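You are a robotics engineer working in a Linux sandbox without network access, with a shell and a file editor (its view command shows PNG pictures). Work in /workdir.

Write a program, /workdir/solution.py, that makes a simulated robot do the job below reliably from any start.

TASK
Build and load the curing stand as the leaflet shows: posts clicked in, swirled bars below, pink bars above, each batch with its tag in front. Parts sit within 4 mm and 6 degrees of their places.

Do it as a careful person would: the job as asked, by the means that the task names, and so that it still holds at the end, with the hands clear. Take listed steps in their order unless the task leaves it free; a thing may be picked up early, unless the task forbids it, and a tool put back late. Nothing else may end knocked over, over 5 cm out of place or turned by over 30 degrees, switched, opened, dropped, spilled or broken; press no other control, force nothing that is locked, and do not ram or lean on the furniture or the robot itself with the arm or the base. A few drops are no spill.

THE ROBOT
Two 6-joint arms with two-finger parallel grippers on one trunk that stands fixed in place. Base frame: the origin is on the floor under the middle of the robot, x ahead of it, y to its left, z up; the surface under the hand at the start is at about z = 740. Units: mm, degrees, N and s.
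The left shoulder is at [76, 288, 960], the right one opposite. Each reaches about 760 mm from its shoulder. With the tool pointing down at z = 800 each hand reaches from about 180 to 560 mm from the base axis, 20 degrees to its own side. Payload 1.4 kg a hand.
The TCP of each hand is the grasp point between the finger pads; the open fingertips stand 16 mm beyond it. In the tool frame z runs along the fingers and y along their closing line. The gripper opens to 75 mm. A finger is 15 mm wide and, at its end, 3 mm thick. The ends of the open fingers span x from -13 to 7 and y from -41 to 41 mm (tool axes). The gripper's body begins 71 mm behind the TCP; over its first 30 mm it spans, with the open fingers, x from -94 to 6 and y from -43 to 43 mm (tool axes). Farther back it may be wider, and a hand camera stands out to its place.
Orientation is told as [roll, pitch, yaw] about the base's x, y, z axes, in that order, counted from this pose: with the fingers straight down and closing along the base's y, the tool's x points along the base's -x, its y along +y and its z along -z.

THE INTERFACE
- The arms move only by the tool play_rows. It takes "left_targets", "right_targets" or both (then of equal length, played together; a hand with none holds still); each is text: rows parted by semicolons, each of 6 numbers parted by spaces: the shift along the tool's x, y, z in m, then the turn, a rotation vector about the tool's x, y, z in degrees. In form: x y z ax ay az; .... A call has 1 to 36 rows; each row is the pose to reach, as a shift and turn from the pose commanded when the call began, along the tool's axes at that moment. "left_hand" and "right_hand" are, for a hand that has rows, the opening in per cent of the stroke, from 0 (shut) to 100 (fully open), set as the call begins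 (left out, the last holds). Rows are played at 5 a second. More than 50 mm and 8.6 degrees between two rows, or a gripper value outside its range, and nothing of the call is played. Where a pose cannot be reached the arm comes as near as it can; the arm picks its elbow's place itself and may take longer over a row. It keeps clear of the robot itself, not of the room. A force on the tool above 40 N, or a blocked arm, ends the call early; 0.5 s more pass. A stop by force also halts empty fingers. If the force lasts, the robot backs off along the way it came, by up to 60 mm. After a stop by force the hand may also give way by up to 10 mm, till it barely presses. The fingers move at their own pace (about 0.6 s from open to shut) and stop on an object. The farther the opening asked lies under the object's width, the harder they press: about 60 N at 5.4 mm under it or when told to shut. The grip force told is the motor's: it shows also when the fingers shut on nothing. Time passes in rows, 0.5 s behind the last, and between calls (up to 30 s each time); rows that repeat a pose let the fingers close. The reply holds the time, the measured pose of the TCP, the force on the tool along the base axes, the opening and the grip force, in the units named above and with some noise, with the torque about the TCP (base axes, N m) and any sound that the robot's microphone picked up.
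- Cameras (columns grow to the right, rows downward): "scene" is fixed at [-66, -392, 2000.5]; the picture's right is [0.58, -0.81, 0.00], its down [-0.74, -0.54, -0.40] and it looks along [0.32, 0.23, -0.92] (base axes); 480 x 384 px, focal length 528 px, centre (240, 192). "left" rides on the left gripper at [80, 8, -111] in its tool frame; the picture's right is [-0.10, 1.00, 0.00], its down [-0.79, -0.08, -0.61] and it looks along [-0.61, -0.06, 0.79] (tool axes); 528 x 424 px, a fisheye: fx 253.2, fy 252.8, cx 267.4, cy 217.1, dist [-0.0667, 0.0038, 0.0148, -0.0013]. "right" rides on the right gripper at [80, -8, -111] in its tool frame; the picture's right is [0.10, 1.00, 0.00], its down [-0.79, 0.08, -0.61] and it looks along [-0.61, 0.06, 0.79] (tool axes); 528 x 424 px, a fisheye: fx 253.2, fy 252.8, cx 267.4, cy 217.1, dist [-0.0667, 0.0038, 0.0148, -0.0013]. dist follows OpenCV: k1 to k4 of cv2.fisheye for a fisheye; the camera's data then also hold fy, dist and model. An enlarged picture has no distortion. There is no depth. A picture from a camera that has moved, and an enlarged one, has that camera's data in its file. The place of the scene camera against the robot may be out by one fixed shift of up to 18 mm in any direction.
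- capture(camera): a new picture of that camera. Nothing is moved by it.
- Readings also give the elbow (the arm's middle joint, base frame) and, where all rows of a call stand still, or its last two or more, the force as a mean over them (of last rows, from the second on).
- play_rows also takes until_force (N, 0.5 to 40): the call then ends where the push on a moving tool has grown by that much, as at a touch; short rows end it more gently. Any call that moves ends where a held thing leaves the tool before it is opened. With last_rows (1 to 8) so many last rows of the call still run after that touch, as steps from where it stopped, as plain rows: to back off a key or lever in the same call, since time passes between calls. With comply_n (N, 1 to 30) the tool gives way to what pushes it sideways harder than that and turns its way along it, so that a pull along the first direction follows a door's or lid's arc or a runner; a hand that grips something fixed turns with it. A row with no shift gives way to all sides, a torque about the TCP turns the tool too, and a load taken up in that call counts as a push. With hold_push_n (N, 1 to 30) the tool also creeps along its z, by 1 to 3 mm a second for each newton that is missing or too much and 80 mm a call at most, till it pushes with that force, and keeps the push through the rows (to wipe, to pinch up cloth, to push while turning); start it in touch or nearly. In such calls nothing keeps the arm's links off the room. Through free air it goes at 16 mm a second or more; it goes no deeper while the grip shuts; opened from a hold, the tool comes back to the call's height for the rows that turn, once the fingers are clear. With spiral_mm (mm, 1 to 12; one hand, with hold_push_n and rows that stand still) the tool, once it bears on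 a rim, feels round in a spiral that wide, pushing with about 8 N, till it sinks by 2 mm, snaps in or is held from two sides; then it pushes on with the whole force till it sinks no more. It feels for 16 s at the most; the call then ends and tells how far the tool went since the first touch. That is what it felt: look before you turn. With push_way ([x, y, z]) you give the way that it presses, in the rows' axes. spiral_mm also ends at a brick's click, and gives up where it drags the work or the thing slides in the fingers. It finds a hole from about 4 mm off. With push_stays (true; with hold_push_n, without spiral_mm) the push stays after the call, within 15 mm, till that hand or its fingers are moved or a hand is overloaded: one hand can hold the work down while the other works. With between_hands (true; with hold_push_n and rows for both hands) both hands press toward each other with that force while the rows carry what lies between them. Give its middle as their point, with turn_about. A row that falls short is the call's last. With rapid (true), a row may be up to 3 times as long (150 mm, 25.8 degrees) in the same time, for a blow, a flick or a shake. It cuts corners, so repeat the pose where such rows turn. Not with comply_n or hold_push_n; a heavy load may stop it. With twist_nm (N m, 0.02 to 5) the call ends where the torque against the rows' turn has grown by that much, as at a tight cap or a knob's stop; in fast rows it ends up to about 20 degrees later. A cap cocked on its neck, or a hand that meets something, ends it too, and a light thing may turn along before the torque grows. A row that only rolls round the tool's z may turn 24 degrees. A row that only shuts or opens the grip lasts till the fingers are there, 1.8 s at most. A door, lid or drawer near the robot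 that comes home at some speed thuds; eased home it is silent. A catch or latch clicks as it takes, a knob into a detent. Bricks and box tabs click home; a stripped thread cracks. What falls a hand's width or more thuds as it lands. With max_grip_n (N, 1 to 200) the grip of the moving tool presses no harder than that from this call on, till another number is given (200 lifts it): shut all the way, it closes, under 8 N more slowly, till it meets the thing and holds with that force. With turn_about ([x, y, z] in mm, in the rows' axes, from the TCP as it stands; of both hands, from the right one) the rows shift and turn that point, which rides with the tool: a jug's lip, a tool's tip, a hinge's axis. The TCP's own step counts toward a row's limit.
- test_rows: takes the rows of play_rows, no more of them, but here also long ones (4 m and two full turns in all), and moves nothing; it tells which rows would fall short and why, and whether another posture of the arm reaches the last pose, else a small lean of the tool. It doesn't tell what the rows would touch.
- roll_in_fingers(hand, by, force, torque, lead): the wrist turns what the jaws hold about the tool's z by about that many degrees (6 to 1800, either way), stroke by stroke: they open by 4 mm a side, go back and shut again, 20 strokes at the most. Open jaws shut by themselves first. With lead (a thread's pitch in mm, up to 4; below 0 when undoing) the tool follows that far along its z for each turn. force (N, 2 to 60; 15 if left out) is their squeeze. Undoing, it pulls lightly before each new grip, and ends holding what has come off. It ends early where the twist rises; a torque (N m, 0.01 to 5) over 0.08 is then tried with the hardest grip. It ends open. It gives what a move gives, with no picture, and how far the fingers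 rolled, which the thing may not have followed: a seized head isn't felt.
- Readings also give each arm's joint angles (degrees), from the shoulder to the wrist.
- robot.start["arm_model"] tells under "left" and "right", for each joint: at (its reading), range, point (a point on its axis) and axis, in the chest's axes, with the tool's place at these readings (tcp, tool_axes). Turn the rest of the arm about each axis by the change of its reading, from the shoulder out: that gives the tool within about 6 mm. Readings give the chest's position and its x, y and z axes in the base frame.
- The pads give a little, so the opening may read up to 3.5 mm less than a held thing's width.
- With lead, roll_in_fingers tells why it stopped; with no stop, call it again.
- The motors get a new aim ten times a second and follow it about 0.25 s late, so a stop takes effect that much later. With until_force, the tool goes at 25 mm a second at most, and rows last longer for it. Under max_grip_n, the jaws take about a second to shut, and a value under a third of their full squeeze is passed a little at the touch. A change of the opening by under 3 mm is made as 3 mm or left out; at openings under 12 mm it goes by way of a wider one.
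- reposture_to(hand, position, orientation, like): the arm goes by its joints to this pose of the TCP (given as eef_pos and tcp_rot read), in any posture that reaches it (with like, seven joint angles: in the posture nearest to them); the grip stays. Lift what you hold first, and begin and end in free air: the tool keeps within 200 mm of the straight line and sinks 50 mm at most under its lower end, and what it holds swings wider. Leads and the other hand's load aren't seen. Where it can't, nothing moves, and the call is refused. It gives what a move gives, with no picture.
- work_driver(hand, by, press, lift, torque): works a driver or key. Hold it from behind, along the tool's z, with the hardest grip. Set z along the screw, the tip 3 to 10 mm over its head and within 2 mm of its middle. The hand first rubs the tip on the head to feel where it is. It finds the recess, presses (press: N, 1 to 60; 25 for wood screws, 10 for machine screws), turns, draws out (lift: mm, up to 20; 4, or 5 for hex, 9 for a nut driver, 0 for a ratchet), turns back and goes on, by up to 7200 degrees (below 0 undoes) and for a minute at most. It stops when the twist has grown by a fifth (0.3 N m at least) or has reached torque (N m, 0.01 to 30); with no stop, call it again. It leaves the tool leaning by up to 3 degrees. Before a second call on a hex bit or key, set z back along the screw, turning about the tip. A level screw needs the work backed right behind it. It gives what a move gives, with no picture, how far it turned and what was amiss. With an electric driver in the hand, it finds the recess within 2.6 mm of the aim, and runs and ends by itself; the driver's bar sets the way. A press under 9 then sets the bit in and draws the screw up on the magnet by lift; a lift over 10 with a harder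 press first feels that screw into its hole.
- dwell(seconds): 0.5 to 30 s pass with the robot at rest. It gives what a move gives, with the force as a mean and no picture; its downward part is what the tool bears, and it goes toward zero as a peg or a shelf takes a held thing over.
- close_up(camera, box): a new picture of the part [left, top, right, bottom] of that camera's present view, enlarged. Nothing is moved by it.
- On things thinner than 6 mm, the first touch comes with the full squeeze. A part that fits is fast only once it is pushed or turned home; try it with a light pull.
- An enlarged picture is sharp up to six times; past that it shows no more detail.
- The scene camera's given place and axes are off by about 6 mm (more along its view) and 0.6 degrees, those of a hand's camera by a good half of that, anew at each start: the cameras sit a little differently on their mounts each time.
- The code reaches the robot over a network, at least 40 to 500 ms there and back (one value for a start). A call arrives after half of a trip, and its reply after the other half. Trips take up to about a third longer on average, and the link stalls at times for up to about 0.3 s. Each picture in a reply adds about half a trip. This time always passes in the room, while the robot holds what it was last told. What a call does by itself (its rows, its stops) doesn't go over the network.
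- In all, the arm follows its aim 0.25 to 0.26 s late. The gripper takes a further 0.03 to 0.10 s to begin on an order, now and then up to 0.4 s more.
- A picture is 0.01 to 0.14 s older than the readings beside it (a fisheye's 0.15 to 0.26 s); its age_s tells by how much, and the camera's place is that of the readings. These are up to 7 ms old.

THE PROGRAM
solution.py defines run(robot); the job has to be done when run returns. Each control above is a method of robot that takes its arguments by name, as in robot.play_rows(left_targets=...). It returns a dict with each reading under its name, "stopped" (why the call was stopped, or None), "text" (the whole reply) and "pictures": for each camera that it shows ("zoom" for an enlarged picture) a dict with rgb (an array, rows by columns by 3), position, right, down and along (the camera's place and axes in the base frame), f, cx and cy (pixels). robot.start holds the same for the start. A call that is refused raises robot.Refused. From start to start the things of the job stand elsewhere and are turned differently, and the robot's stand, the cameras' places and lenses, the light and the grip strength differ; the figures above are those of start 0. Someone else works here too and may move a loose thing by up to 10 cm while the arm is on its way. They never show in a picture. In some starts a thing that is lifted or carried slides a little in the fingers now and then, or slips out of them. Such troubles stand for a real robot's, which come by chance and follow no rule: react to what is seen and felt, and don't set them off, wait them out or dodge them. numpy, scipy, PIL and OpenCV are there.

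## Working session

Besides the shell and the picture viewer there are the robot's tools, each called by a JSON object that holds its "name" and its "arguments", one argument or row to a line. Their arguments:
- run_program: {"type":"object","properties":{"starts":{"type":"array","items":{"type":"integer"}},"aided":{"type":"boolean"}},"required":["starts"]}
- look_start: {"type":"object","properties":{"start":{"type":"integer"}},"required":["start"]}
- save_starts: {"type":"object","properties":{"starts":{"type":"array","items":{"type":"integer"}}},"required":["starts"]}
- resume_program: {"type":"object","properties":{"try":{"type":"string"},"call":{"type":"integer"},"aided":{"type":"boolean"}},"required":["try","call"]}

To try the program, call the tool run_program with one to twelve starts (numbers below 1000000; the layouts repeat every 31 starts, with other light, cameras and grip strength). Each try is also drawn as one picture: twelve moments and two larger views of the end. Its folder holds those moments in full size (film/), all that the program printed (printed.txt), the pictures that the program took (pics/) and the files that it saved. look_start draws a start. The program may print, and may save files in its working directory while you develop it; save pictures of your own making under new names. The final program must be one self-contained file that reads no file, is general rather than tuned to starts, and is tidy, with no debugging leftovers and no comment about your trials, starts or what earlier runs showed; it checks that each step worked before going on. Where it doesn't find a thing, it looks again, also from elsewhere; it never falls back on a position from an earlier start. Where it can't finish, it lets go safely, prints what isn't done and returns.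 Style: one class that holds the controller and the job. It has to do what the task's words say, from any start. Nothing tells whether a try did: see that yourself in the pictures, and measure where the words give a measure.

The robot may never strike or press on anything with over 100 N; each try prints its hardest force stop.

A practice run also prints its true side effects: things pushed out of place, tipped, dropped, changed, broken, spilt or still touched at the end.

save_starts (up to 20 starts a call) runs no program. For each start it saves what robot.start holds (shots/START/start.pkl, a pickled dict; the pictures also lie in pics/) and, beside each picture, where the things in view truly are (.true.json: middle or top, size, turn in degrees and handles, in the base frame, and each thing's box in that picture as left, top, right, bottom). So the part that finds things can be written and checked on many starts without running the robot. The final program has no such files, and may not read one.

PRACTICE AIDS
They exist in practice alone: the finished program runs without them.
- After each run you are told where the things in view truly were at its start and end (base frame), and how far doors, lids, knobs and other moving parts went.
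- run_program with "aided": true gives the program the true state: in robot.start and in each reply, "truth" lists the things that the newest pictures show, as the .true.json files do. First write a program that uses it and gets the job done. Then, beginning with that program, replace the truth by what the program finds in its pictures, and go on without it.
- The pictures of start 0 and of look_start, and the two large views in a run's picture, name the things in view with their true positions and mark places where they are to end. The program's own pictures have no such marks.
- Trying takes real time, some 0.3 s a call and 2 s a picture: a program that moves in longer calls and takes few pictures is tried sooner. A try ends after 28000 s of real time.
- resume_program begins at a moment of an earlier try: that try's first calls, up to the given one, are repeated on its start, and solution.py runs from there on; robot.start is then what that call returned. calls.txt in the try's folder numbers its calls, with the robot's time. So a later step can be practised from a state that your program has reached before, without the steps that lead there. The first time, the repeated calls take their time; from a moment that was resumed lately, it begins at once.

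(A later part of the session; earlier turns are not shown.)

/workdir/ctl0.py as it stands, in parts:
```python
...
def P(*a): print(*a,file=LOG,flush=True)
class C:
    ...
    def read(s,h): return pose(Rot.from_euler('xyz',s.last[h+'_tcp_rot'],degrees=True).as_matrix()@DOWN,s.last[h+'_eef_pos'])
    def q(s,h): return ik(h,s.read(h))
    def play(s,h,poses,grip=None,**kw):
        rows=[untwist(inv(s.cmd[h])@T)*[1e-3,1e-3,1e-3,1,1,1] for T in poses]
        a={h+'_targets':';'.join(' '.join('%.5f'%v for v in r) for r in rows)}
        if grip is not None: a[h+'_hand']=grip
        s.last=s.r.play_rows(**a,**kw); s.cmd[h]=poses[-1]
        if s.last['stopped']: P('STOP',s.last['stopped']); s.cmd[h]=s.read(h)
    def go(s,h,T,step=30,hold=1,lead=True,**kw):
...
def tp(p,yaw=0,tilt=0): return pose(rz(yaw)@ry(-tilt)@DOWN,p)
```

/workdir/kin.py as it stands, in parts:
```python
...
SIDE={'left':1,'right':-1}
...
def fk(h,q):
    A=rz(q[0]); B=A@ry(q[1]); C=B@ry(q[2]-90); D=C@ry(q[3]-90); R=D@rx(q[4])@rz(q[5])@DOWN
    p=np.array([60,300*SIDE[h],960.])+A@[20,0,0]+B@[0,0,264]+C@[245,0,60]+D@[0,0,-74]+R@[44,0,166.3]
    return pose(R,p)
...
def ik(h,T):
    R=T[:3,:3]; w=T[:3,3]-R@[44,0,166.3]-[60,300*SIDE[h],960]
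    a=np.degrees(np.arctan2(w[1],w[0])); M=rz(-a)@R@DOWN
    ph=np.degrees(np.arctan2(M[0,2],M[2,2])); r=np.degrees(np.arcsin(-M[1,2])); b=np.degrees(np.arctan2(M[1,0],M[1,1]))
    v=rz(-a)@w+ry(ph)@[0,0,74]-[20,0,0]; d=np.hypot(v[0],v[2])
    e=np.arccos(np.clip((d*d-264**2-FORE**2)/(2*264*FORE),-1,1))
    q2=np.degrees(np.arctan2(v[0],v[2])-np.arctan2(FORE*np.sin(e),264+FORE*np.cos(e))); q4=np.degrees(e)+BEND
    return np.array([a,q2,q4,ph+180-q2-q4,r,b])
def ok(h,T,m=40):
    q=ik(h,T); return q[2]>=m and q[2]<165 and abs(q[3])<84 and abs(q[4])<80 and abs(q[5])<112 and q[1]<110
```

{"name": "run_program", "arguments": {
  "starts": [0],
  "aided": true
}}

```text
start 0: the program crashed; ended at 101 s after 60 calls; force stops 1, the hardest at 42 N; side effects: none; picture: runs/007_start0/film.png
truly, at the start (base frame, mm): bottom slatted shelf middle [408.0, -118.0, 748.0], turned -92.0 degrees; green-ended shelf middle [243.0, -127.0, 748.0], turned -93.0 degrees; swirled soap bar middle [209.0, 144.0, 770.0], turned -111.0 degrees; swirled soap bar middle [273.0, 133.0, 770.0], turned -90.0 degrees; swirled soap bar middle [337.0, 144.0, 770.0], turned -81.0 degrees; swirled soap bar middle [403.0, 133.0, 770.0], turned -92.0 degrees; swirled soap bar middle [458.0, 150.0, 770.0], turned -94.0 degrees; swirled soap bar middle [528.0, 144.0, 770.0], turned -86.0 degrees; batch tag middle [538.0, 32.0, 764.0], turned -94.0 degrees; rose clay soap bar middle [210.0, -376.0, 770.0], turned -106.0 degrees; rose clay soap bar middle [267.0, -377.0, 770.0], turned -90.0 degrees; rose clay soap bar middle [330.0, -396.0, 770.0], turned -94.0 degrees; rose clay soap bar middle [389.0, -393.0, 770.0], turned -95.0 degrees; rose clay soap bar middle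 [450.0, -371.0, 770.0], turned -70.0 degrees; rose clay soap bar middle [523.0, -404.0, 770.0], turned -102.0 degrees; batch tag middle [520.0, -238.0, 764.0], turned -94.0 degrees
truly, at the end (base frame, mm): bottom slatted shelf middle [408.0, -118.0, 748.0], turned -92.0 degrees; green-ended shelf middle [243.0, -127.0, 748.0], turned -93.0 degrees; swirled soap bar middle [209.0, 144.0, 770.0], turned -111.0 degrees; swirled soap bar middle [273.0, 133.0, 770.0], turned -90.0 degrees; swirled soap bar middle [337.0, 144.0, 770.0], turned -81.0 degrees; swirled soap bar middle [403.0, 133.0, 770.0], turned -92.0 degrees; swirled soap bar middle [458.0, 150.0, 770.0], turned -94.0 degrees; swirled soap bar middle [528.0, 144.0, 770.0], turned -86.0 degrees; batch tag middle [538.0, 32.0, 764.0], turned -94.0 degrees; rose clay soap bar middle [210.0, -376.0, 770.0], turned -106.0 degrees; rose clay soap bar middle [267.0, -377.0, 770.0], turned -90.0 degrees; rose clay soap bar middle [330.0, -396.0, 770.0], turned -94.0 degrees; rose clay soap bar middle [389.0, -393.0, 770.0], turned -95.0 degrees; rose clay soap bar middle [450.0, -372.0, 770.0], turned -70.0 degrees; rose clay soap bar middle [523.0, -404.0, 770.0], turned -102.0 degrees; batch tag middle [520.0, -238.0, 764.0], turned -94.0 degrees
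Traceback (most recent call last):
  File "solution.py", line 21, in run
    q=c.q(h); F=np.r_[c.last['right_mean force'],c.last[h+'_wrist_torque']]
                      ~~~~~~^^^^^^^^^^^^^^^^^^^^
KeyError: 'right_mean force'
```

```bash
cd /workdir; d=$(ls -d runs/* | tail -1); sed 's/  */ /g; s/\[ /[/g; s/ \]/]/g' $d/log.txt | cut -d' ' -f1,5- | sed -n '1,34p;52,200p' | cut -c1-210
```

```text
go err [-0.5 -0.5 0.4] dq [41.65 -20.16 24.64 -3.99 0.52 -40.95] qerr [-0.2 -0.24 0.14 -0.02 0.19 0.2] e [0.53 -0.96 0.81 -0.73 0.41 -0.75] [6.5, -1.0, 2.0]
go err [0.4 0.3 -1.2] dq [-0.32 20.1 1.96 -21.91 -0.58 0.12] qerr [-0.01 0.26 -0.1 -0.08 0.12 0.11] e [-0.32 0.94 -0.85 -0.67 -0.72 0.44] [-8.7, -1.6, -0.2]
go err [-3.9 -1.2 -2.3] dq [0.01 -0.26 0.1 0.08 -0.12 -0.11] qerr [-0.03 0.09 0.57 0.17 0.01 0.03] e [-0.17 -1.29 0.38 0.58 -0.61 -0.58] [8.4, 3.1, -0.8]
go err [0.21 -0.11 -0.85] dq [0.01 -0.11 -0.64 -0.07 -0.01 -0.01] qerr [-0.02 0.1 0.05 -0.15 -0. 0.02] e [-0.15 -1.3 -1. -0.6 -0.36 -0.35] [-1.3, 0.2, -4.1]
go err [-0.21 -0.63 -0.92] dq [-0.12 -0.15 -0.04 0.18 0. 0.12] qerr [-0.11 0.17 -0.01 0.03 0.05 0.01] e [-0.22 -1.37 -0.56 0.72 -0.41 0.54] [2.4, 1.4, -2.6]
go err [-1.72 -0.74 -1.48] dq [0.69 1.74 -2.02 0.09 -0.05 -0.59] qerr [0.03 0.15 0.19 0.12 -0.19 -0.13] e [0.3 1.05 -1.14 0.63 -0.41 -0.42] [-7.6, -3.6, -0.7]
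go err [-0.21 0.44 -1.83] dq [-0.47 -2.2 2.22 -0.49 0.19 0.57] qerr [0.09 0.13 0.24 -0.37 0. 0.11] e [-0.42 -1.33 0.71 -0.38 0.6 0.44] [7.1, 4.0, -0.8]
go err [-0.95 1.24 -2.41] dq [0.05 -0.69 1.26 -0.57 0. -0.25] qerr [0.23 0.36 0.07 -0.12 -0.02 -0.13] e [0.1 -1.56 0.88 -0.63 0.38 -0.42] [9.1, 2.5, -1.4]
go err [-1.14 -0.58 -0.22] dq [-0.59 -0.35 -0.31 0.34 0.02 0.49] qerr [-0.01 0.25 -0.25 0.53 -0.07 0.01] e [-0.32 -1.45 -0.7 0.22 0.43 0.54] [0.0, 0.8, -2.8]
go err [-1.89 -0.43 -0.31] dq [0.35 0.61 -1.48 0.33 0.07 -0.35] qerr [-0.03 -0.11 0.31 0.09 0.08 -0.07] e [0.36 1.31 -1.26 0.66 0.52 -0.48] [-8.1, -2.4, -1.1]
go err [-0.73 -0.87 -0.7] dq [-0.34 0.44 -1.03 0.29 -0.08 0.44] qerr [-0. 0.29 -0.22 0.39 -0.19 0.1] e [-0.33 0.91 -0.73 0.36 -0.41 0.45] [-8.5, -2.3, -0.3]
go err [-1.42 0.83 -2.08] dq [0.19 0.49 0.03 -0.98 0.19 -0.29] qerr [0.16 0.3 0.1 0.02 0. -0.16] e [0.17 0.9 -0.67 -0.77 0.6 -0.39] [-6.5, -2.5, -0.2]
go err [-2.65 -1.58 -2.25] dq [-0.09 -1.68 1.17 0.1 -0. 0.09] qerr [-0.15 0.31 0.2 0.31 0.01 -0.05] e [-0.18 -1.51 0.75 0.44 0.35 0.6] [6.6, 1.8, -1.1]
go err [-0.5 0.3 -1.4] dq [0.17 -1.49 -3.08 3.75 -0.01 0.03] qerr [0.05 0.48 -0.33 0.35 0.03 -0.05] e [0.28 -1.68 -0.62 0.4 0.32 0.38] [0.1, -0.5, -3.2]
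go err [0. -1.6 -0.9] dq [-0.05 0.02 1.44 -1.97 -0.03 0.05] qerr [-0.22 0.07 0.12 -0.1 0.02 0.32] e [-0.11 -0.79 0.83 -0.65 0.3 0.23] [6.6, 1.9, 1.7]
go err [-0.9 0.3 -1.4] dq [0.22 0.48 0.93 -1.5 -0.02 -0.32] qerr [0.11 -0.15 0.55 -0.5 -0.03 0.09] e [0.22 1.35 0.4 -0.25 0.32 -0.64] [1.0, 0.1, 2.6]
go err [-0.7 -1.5 -1.] dq [-0.11 0.74 0.44 -1.08 0.03 -0.09] qerr [-0.22 0.23 -0.05 0.23 0. -0.08] e [-0.11 0.97 1. -0.98 0.32 -0.47] [0.1, -0.6, 3.2]
after 854.7]
go err [-1.2 -0.6 0.] dq [25.12 5.81 -3.3 -22.72 -15.6 -22.09] qerr [-0.11 -0.13 0.14 0.19 0.4 -0.04] e [0.44 1.33 -1.09 -0.94 -1. -0.51] [-7.9, -6.7, 0.7]
go err [-0.3 -0.5 -0.7] dq [0.11 0.13 -0.14 -0.19 -0.4 0.04] qerr [-0.07 0.06 0.02 0.06 0.14 0.03] e [0.4 1.14 -0.97 -0.81 -0.74 0.52] [-6.5, -7.1, 0.3]
go err [0.01 0.45 0.01] dq [0.12 -0.18 0.21 -0.16 -0.16 -0.07] qerr [0.03 0.15 -0.28 0.28 -0.02 -0.25] e [0.3 -1.35 1.23 -1.03 -0.58 -0.3] [6.4, 4.7, -0.2]
go err [-0.48 -2.03 -1.01] dq [-0.12 0.14 -0.41 0.1 0.05 0.34] qerr [-0.15 -0.14 0.46 -0.19 -0. 0.01] e [-0.18 1.34 -1.41 0.94 0.6 0.54] [-7.5, -6.4, -0.2]
go err [-2.03 -2.85 -4.02] dq [0.41 -0.96 0.61 0.29 -0.08 -0.26] qerr [-0.13 0.24 0.43 0.05 0.07 0.11] e [0.46 -1.44 0.52 0.7 -0.67 -0.66] [7.6, 4.4, -0.3]
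go err [0.45 0.08 0.14] dq [-0.25 0.64 -1.22 -0.25 0.06 0.27] qerr [-0.06 0. -0.03 -0.08 0.14 0.18] e [-0.27 1.2 -0.92 -0.67 0.46 0.37] [-7.9, -5.1, 0.6]
go err [-1.59 0.34 -0.53] dq [0.17 0.64 -0.93 0.43 -0.17 -0.28] qerr [0.11 0.05 -0.03 0.26 0.13 0.] e [0.22 1.15 -0.92 0.49 -0.73 -0.55] [-6.8, -6.4, -0.2]
go err [-1.93 -0.79 -4.2] dq [0.81 -0.68 -1.19 1.83 -0.44 -0.91] qerr [0.09 0.48 0.07 0.15 -0.06 -0.09] e [0.24 -1.68 -1.02 0.6 -0.54 -0.46] [1.2, -1.2, -4.6]
go err [-1.76 -0.12 -1.55] dq [-0.96 -0.14 1.7 -2.5 0.35 0.94] qerr [0.13 0.04 0.25 -0.02 -0.02 -0.01] e [-0.46 -1.24 0.7 -0.73 0.62 0.56] [6.1, 5.3, -0.2]
go err [-2.68 -0.79 -3.91] dq [0.08 -0.84 0.83 -0.21 -0.05 -0.2] qerr [0.17 0.18 0.58 -0.29 -0.1 -0.01] e [0.16 -1.38 0.37 -0.46 -0.5 -0.54] [7.9, 6.0, -1.1]
go err [-0.46 -1.48 -3.45] dq [0.37 -0.59 -0.1 0.37 -0.08 -0.52] qerr [-0.15 0.48 -0.09 0.17 0.12 -0.02] e [0.48 -1.68 -0.86 0.58 -0.72 -0.53] [0.8, -1.1, -4.0]
go err [-0.29 0.23 -1.14] dq [-0.71 0.43 -0.78 -0.43 0.18 0.86] qerr [-0.06 0.21 -0.14 0.1 0.28 0.] e [-0.27 0.99 -0.81 -0.85 0.32 0.55] [-7.1, -4.3, 1.0]
go err [-2. -0.2 -3.5] dq [0.18 -1.85 -2.11 3.81 -0.32 -0.12] qerr [0.13 0.31 0.23 -0.04 0.02 -0.07] e [0.2 -1.51 -1.18 0.79 -0.62 -0.48] [-0.2, -1.0, -4.5]
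go err [0.1 -1.6 -2.1] dq [-0.13 0.32 0.67 -1.48 -0.02 0.07] qerr [-0.18 0.25 0.01 0.06 0.08 0.08] e [-0.15 0.95 0.94 -0.81 -0.44 0.47] [-0.5, 0.7, 2.8]
go err [-1.5 0.8 -1.4] dq [0.18 0.41 0.82 -1.56 -0.08 -0.08] qerr [0.18 0.06 0.22 -0.15 -0. -0.2] e [0.15 1.14 0.73 -0.6 -0.6 -0.35] [1.7, -0.1, 3.5]
go err [-0.7 -2.1 -1.1] dq [-0.18 0.65 0.56 -1.33 0. 0.2] qerr [-0.17 -0.11 0.41 -0.09 0.06 0.01] e [-0.16 1.31 0.54 -0.66 -0.42 0.54] [0.3, 1.2, 3.9]
after 852.8]
press
go err [-1.8 -1.2 -1.5] dq [1.85 14.34 -16.63 1.5 -0.11 -81.75] qerr [-0.16 0.26 0.14 0.1 -0.1 0.16] e [-0.17 0.94 -1.09 0.65 -0.5 -0.71] [-7.3, 0.2, 0.1]
go err [-2.2 -0.2 -2.2] dq [-0.2 10.72 6.3 -17.51 0.1 0.2] qerr [-0.1 0.34 0.25 -0.19 0.1 0.] e [-0.23 0.86 0.7 -0.56 0.5 0.55] [-0.1, 0.8, 1.8]
755 [0.2, 1.9, -0.1] e [-0.15 0.73 -0.62 -0.61 0.41 0.47] F [-5.9 1.24 2.42 -0.06 0.03 -0.07] tau [-0.25 -0.62 -2.29 -1.57 -0.14 0.13]
745 [0.2, 2.0, -0.1] e [-0.13 1.85 -0.22 -2.22 0.42 0.45] F [-5.76 1.12 7.88 -0.06 -0.08 -0.07] tau [-0.22 0.87 -1.52 -1.71 -0.12 0.12]
735 [0.2, 2.4, -0.1] e [-0.08 3.17 0.37 -4.54 0.42 0.4] F [-5.1 0.74 15.72 -0.09 -0.1 -0.06] tau [-0.13 2.99 -0.36 -1.97 -0.03 0.1]
720 [0.2, 3.3, -0.1] e [-0.1 5.06 1.49 -8.45 0.43 0.42] F [-3.54 0.89 26.21 -0.01 -0.1 -0.03] tau [-0.2 5.94 1.38 -2.26 -0.14 0.07]
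705 [0.2, 4.6, -0.1] e [-0.1 6.64 2.26 -12.1 0.44 0.42] F [-2.99 0.11 34.21 -0.06 -0.19 -0.04] tau [0.02 8.09 2.34 -2.68 0.04 0.05]
STOP 4 (right hand): the force on the tool passed its limit at 42 N (the readings are from after the stop); the commanded pose is now the measured one
```

```bash
cd /workdir; cat > solution.py <<'EOF'
import sys, os
sys.path.insert(0,'/workdir')
from ctl0 import *
def run(robot):
    c=C(robot); rg=np.random.default_rng(0)
    c.go('left',tp([300,330,960]))
    h='right'; band=np.array([.36,1.35,1.0,.75,.6,.55]); mid=np.array([0,-.22,-.15,0,0,0])
    res={}
    for p,yaw,tilt in [((430,-20,850),0,25),((350,-250,860),0,10)]:
        p=np.array(p,float)
        c.go(h,tp(p,yaw,tilt))
        for mode in 'ABCDE':
            E=[]
            for k in range(8):
                T=tp(p+rg.normal(size=3)*[1,3][k%2],yaw,tilt); qd=ik(h,T); q0=c.q(h); qc=ik(h,c.cmd[h])
                if mode=='A':
                    w=np.sign(qd-q0)*band*(abs(qd-q0)>.04)
                    Q=[qc+(q0+mid+.8*w-qc)*u for u in (.5,.85,1)]+[q0+mid+.8*w+(qd-q0+.2*w)*u for u in (.25,.5,.7,.85,.95,1,1)]
                elif mode=='B': Q=[qd+mid+band*a*(-1)**i for i,a in enumerate(np.linspace(2.0,.5,14))]+[qd+mid]
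                elif mode=='C': Q=[qd+mid+band*a*(-1)**(i//2) for i,a in enumerate(np.linspace(1.4,.5,22))]+[qd+mid]
                elif mode=='D': Q=[qd+mid+band*np.array([1,1,-1,1,1,1])*a*(-1)**i for i,a in enumerate(np.linspace(2.0,.5,14))]+[qd+mid]
                elif mode=='E': Q=[qd+mid+band*np.array([1,1,-1,1,1,1])*a*(-1)**(i//2) for i,a in enumerate(np.linspace(1.4,.5,22))]+[qd+mid]
                c.play(h,[fk(h,q) for q in Q])
                E.append(np.r_[c.read(h)[:3,3]-T[:3,3],c.q(h)-qd])
            P(mode,'mean',np.mean(E,0),'std',np.std(E,0))
EOF
```

```text
(no output)
```

{"name": "run_program", "arguments": {
  "starts": [0],
  "aided": true
}}

```text
start 0: the program crashed; ended at 29 s after 11 calls; force stops 0; side effects: none; picture: runs/008_start0/film.png
truly, at the start (base frame, mm): bottom slatted shelf middle [408.0, -118.0, 748.0], turned -92.0 degrees; green-ended shelf middle [243.0, -127.0, 748.0], turned -93.0 degrees; swirled soap bar middle [209.0, 144.0, 770.0], turned -111.0 degrees; swirled soap bar middle [273.0, 133.0, 770.0], turned -90.0 degrees; swirled soap bar middle [337.0, 144.0, 770.0], turned -81.0 degrees; swirled soap bar middle [403.0, 133.0, 770.0], turned -92.0 degrees; swirled soap bar middle [458.0, 150.0, 770.0], turned -94.0 degrees; swirled soap bar middle [528.0, 144.0, 770.0], turned -86.0 degrees; batch tag middle [538.0, 32.0, 764.0], turned -94.0 degrees; rose clay soap bar middle [210.0, -376.0, 770.0], turned -106.0 degrees; rose clay soap bar middle [267.0, -377.0, 770.0], turned -90.0 degrees; rose clay soap bar middle [330.0, -396.0, 770.0], turned -94.0 degrees; rose clay soap bar middle [389.0, -393.0, 770.0], turned -95.0 degrees; rose clay soap bar middle [450.0, -371.0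, 770.0], turned -70.0 degrees; rose clay soap bar middle [523.0, -404.0, 770.0], turned -102.0 degrees; batch tag middle [520.0, -238.0, 764.0], turned -94.0 degrees
truly, at the end (base frame, mm): bottom slatted shelf middle [408.0, -118.0, 748.0], turned -92.0 degrees; green-ended shelf middle [243.0, -127.0, 748.0], turned -93.0 degrees; swirled soap bar middle [209.0, 144.0, 770.0], turned -111.0 degrees; swirled soap bar middle [273.0, 133.0, 770.0], turned -90.0 degrees; swirled soap bar middle [337.0, 144.0, 770.0], turned -81.0 degrees; swirled soap bar middle [403.0, 133.0, 770.0], turned -92.0 degrees; swirled soap bar middle [458.0, 150.0, 770.0], turned -94.0 degrees; swirled soap bar middle [528.0, 144.0, 770.0], turned -86.0 degrees; batch tag middle [538.0, 32.0, 764.0], turned -94.0 degrees; rose clay soap bar middle [210.0, -376.0, 770.0], turned -106.0 degrees; rose clay soap bar middle [267.0, -377.0, 770.0], turned -90.0 degrees; rose clay soap bar middle [330.0, -396.0, 770.0], turned -94.0 degrees; rose clay soap bar middle [389.0, -393.0, 770.0], turned -95.0 degrees; rose clay soap bar middle [450.0, -371.0, 770.0], turned -70.0 degrees; rose clay soap bar middle [523.0, -404.0, 770.0], turned -102.0 degrees; batch tag middle [520.0, -238.0, 764.0], turned -94.0 degrees
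Traceback (most recent call last):
  File "solution.py", line 23, in run
    c.play(h,[fk(h,q) for q in Q])
    ~~~~~~^^^^^^^^^^^^^^^^^^^^^^^^
  File "/workdir/ctl0.py", line 23, in play
    s.last=s.r.play_rows(**a,**kw); s.cmd[h]=poses[-1]
           ~~~~~~~~~~~~~^^^^^^^^^^
Refused: row 2 steps farther than a row can; nothing moved
```

```bash
cd /workdir; d=$(ls -d runs/* | tail -1); grep -v ^go $d/log.txt
```

```text
A mean [-0.44 -0.07 -0.02 -0.01 -0.09  0.15 -0.07  0.12  0.02] std [1.44 0.9  1.04 0.13 0.11 0.19 0.12 0.17 0.14]
```

```bash
cd /workdir; python3 - <<'EOF'
s=open('solution.py').read()
s=s.replace("qd+mid+band*a*(-1)**i for i,a in enumerate(np.linspace(2.0,.5,14))","qd+mid+band*np.array([1,1,-1,-1,1,1])*a*(-1)**i for i,a in enumerate(np.linspace(2.0,.5,14))")
s=s.replace("qd+mid+band*a*(-1)**(i//2)","qd+mid+band*np.array([1,1,-1,-1,1,1])*a*(-1)**(i//2)")
open('solution.py','w').write(s)
EOF
```

```text
(no output)
```

{"name": "run_program", "arguments": {
  "starts": [0],
  "aided": true
}}

```text
start 0: the program ran to its end; ended at 342 s after 83 calls; force stops 0; side effects: none; picture: runs/009_start0/film.png
truly, at the start (base frame, mm): bottom slatted shelf middle [408.0, -118.0, 748.0], turned -92.0 degrees; green-ended shelf middle [243.0, -127.0, 748.0], turned -93.0 degrees; swirled soap bar middle [209.0, 144.0, 770.0], turned -111.0 degrees; swirled soap bar middle [273.0, 133.0, 770.0], turned -90.0 degrees; swirled soap bar middle [337.0, 144.0, 770.0], turned -81.0 degrees; swirled soap bar middle [403.0, 133.0, 770.0], turned -92.0 degrees; swirled soap bar middle [458.0, 150.0, 770.0], turned -94.0 degrees; swirled soap bar middle [528.0, 144.0, 770.0], turned -86.0 degrees; batch tag middle [538.0, 32.0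, 764.0], turned -94.0 degrees; rose clay soap bar middle [210.0, -376.0, 770.0], turned -106.0 degrees; rose clay soap bar middle [267.0, -377.0, 770.0], turned -90.0 degrees; rose clay soap bar middle [330.0, -396.0, 770.0], turned -94.0 degrees; rose clay soap bar middle [389.0, -393.0, 770.0], turned -95.0 degrees; rose clay soap bar middle [450.0, -371.0, 770.0], turned -70.0 degrees; rose clay soap bar middle [523.0, -404.0, 770.0], turned -102.0 degrees; batch tag middle [520.0, -238.0, 764.0], turned -94.0 degrees
truly, at the end (base frame, mm): bottom slatted shelf middle [408.0, -118.0, 748.0], turned -92.0 degrees; green-ended shelf middle [243.0, -127.0, 748.0], turned -93.0 degrees; swirled soap bar middle [209.0, 144.0, 770.0], turned -111.0 degrees; swirled soap bar middle [273.0, 133.0, 770.0], turned -90.0 degrees; swirled soap bar middle [337.0, 144.0, 770.0], turned -81.0 degrees; swirled soap bar middle [403.0, 133.0, 770.0], turned -92.0 degrees; swirled soap bar middle [458.0, 150.0, 770.0], turned -94.0 degrees; swirled soap bar middle [528.0, 144.0, 770.0], turned -86.0 degrees; batch tag middle [538.0, 32.0, 764.0], turned -94.0 degrees; rose clay soap bar middle [210.0, -376.0, 770.0], turned -106.0 degrees; rose clay soap bar middle [267.0, -377.0, 770.0], turned -90.0 degrees; rose clay soap bar middle [330.0, -396.0, 770.0], turned -94.0 degrees; rose clay soap bar middle [389.0, -393.0, 770.0], turned -95.0 degrees; rose clay soap bar middle [450.0, -371.0, 770.0], turned -70.0 degrees; rose clay soap bar middle [523.0, -404.0, 770.0], turned -102.0 degrees; batch tag middle [520.0, -238.0, 764.0], turned -94.0 degrees
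```

```bash
cd /workdir; d=$(ls -d runs/* | tail -1); grep -v ^go $d/log.txt
```

```text
A mean [-0.3  -0.19 -0.06 -0.04 -0.04  0.07  0.02  0.11 -0.03] std [1.76 0.73 0.92 0.14 0.18 0.31 0.17 0.11 0.1 ]
B mean [-0.32  0.19 -2.15 -0.05  0.29 -0.02 -0.08  0.28  0.13] std [0.81 1.1  2.07 0.13 0.27 0.23 0.21 0.11 0.17]
C mean [-0.24  0.28 -0.51 -0.03  0.03  0.05 -0.09  0.23  0.05] std [0.45 0.44 0.95 0.05 0.09 0.09 0.09 0.09 0.08]
D mean [-0.38  0.49  0.81  0.02 -0.19  0.14 -0.1   0.15  0.03] std [1.26 0.72 1.76 0.14 0.31 0.37 0.23 0.11 0.18]
E mean [-0.43  0.33  0.15  0.01  0.01 -0.07  0.13  0.15 -0.01] std [0.27 0.6  0.95 0.06 0.13 0.11 0.09 0.02 0.06]
A mean [-0.05  0.68  0.63  0.12 -0.05 -0.1   0.15  0.02 -0.01] std [0.76 0.35 1.29 0.08 0.25 0.19 0.28 0.12 0.11]
B mean [ 0.31  0.81  0.12  0.09  0.11 -0.16  0.09  0.1   0.01] std [0.74 0.74 1.18 0.15 0.24 0.28 0.29 0.05 0.15]
C mean [ 0.08  0.61  0.44  0.06 -0.06 -0.04  0.04  0.1  -0.  ] std [0.28 0.17 0.32 0.04 0.07 0.08 0.07 0.07 0.05]
D mean [ 0.14  0.62 -0.11  0.06  0.09 -0.08  0.03  0.09 -0.01] std [1.28 0.79 0.96 0.16 0.24 0.24 0.14 0.06 0.19]
E mean [-0.02  0.58  0.41  0.1  -0.04 -0.05  0.08  0.01 -0.04] std [0.41 0.53 0.3  0.13 0.05 0.12 0.08 0.08 0.09]
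```

```bash
cd /workdir
cat > solution.py <<'EOF'
import sys, os
sys.path.insert(0,'/workdir')
from ctl0 import *
def run(robot):
    c=C(robot); log=[]
    T=robot.start['truth']
    if isinstance(T,dict): T=T['things']
    xs,yc,_=[t for t in T if t['name'].startswith('bottom')][0]['centre']
    def shot(h,tag,zoom=None):
        r=robot.capture(camera=h); e=dict(h=h,tag=tag,read=c.read(h),pic=r['pictures'][h],opening=c.last[h+'_opening'])
        if zoom: e['zoom']=robot.close_up(camera=h,box=zoom)['pictures']['zoom']
        log.append(e)
    def reach(h,p,yaw,tilt):
        p=np.array(p,float)
        while not ok(h,tp(p,yaw,tilt),42): p[:2]+=5*(np.array([300,300*SIDE[h]])-p[:2])/np.linalg.norm(np.array([300,300*SIDE[h]])-p[:2])
        c.go(h,tp(p,yaw,tilt),step=45,hold=2)
    for h in SIDE:
        s=SIDE[h]
        reach(h,(xs-70,yc+s*260,930),0,0); shot(h,'a',[170,130,370,290])
    for h in SIDE:
        s=SIDE[h]
        reach(h,(xs+70,yc+s*260,890),0,5); shot(h,'b')
        reach(h,(xs+60,yc+s*230,890),-s*80,5); shot(h,'c')
        reach(h,(xs+50,yc+s*90,900),0,25); shot(h,'d')
        reach(h,(330,s*330,950),0,0)
    pickle.dump((log,c.hist),open('log.pkl','wb'))
EOF
```

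```text
(no output)
```

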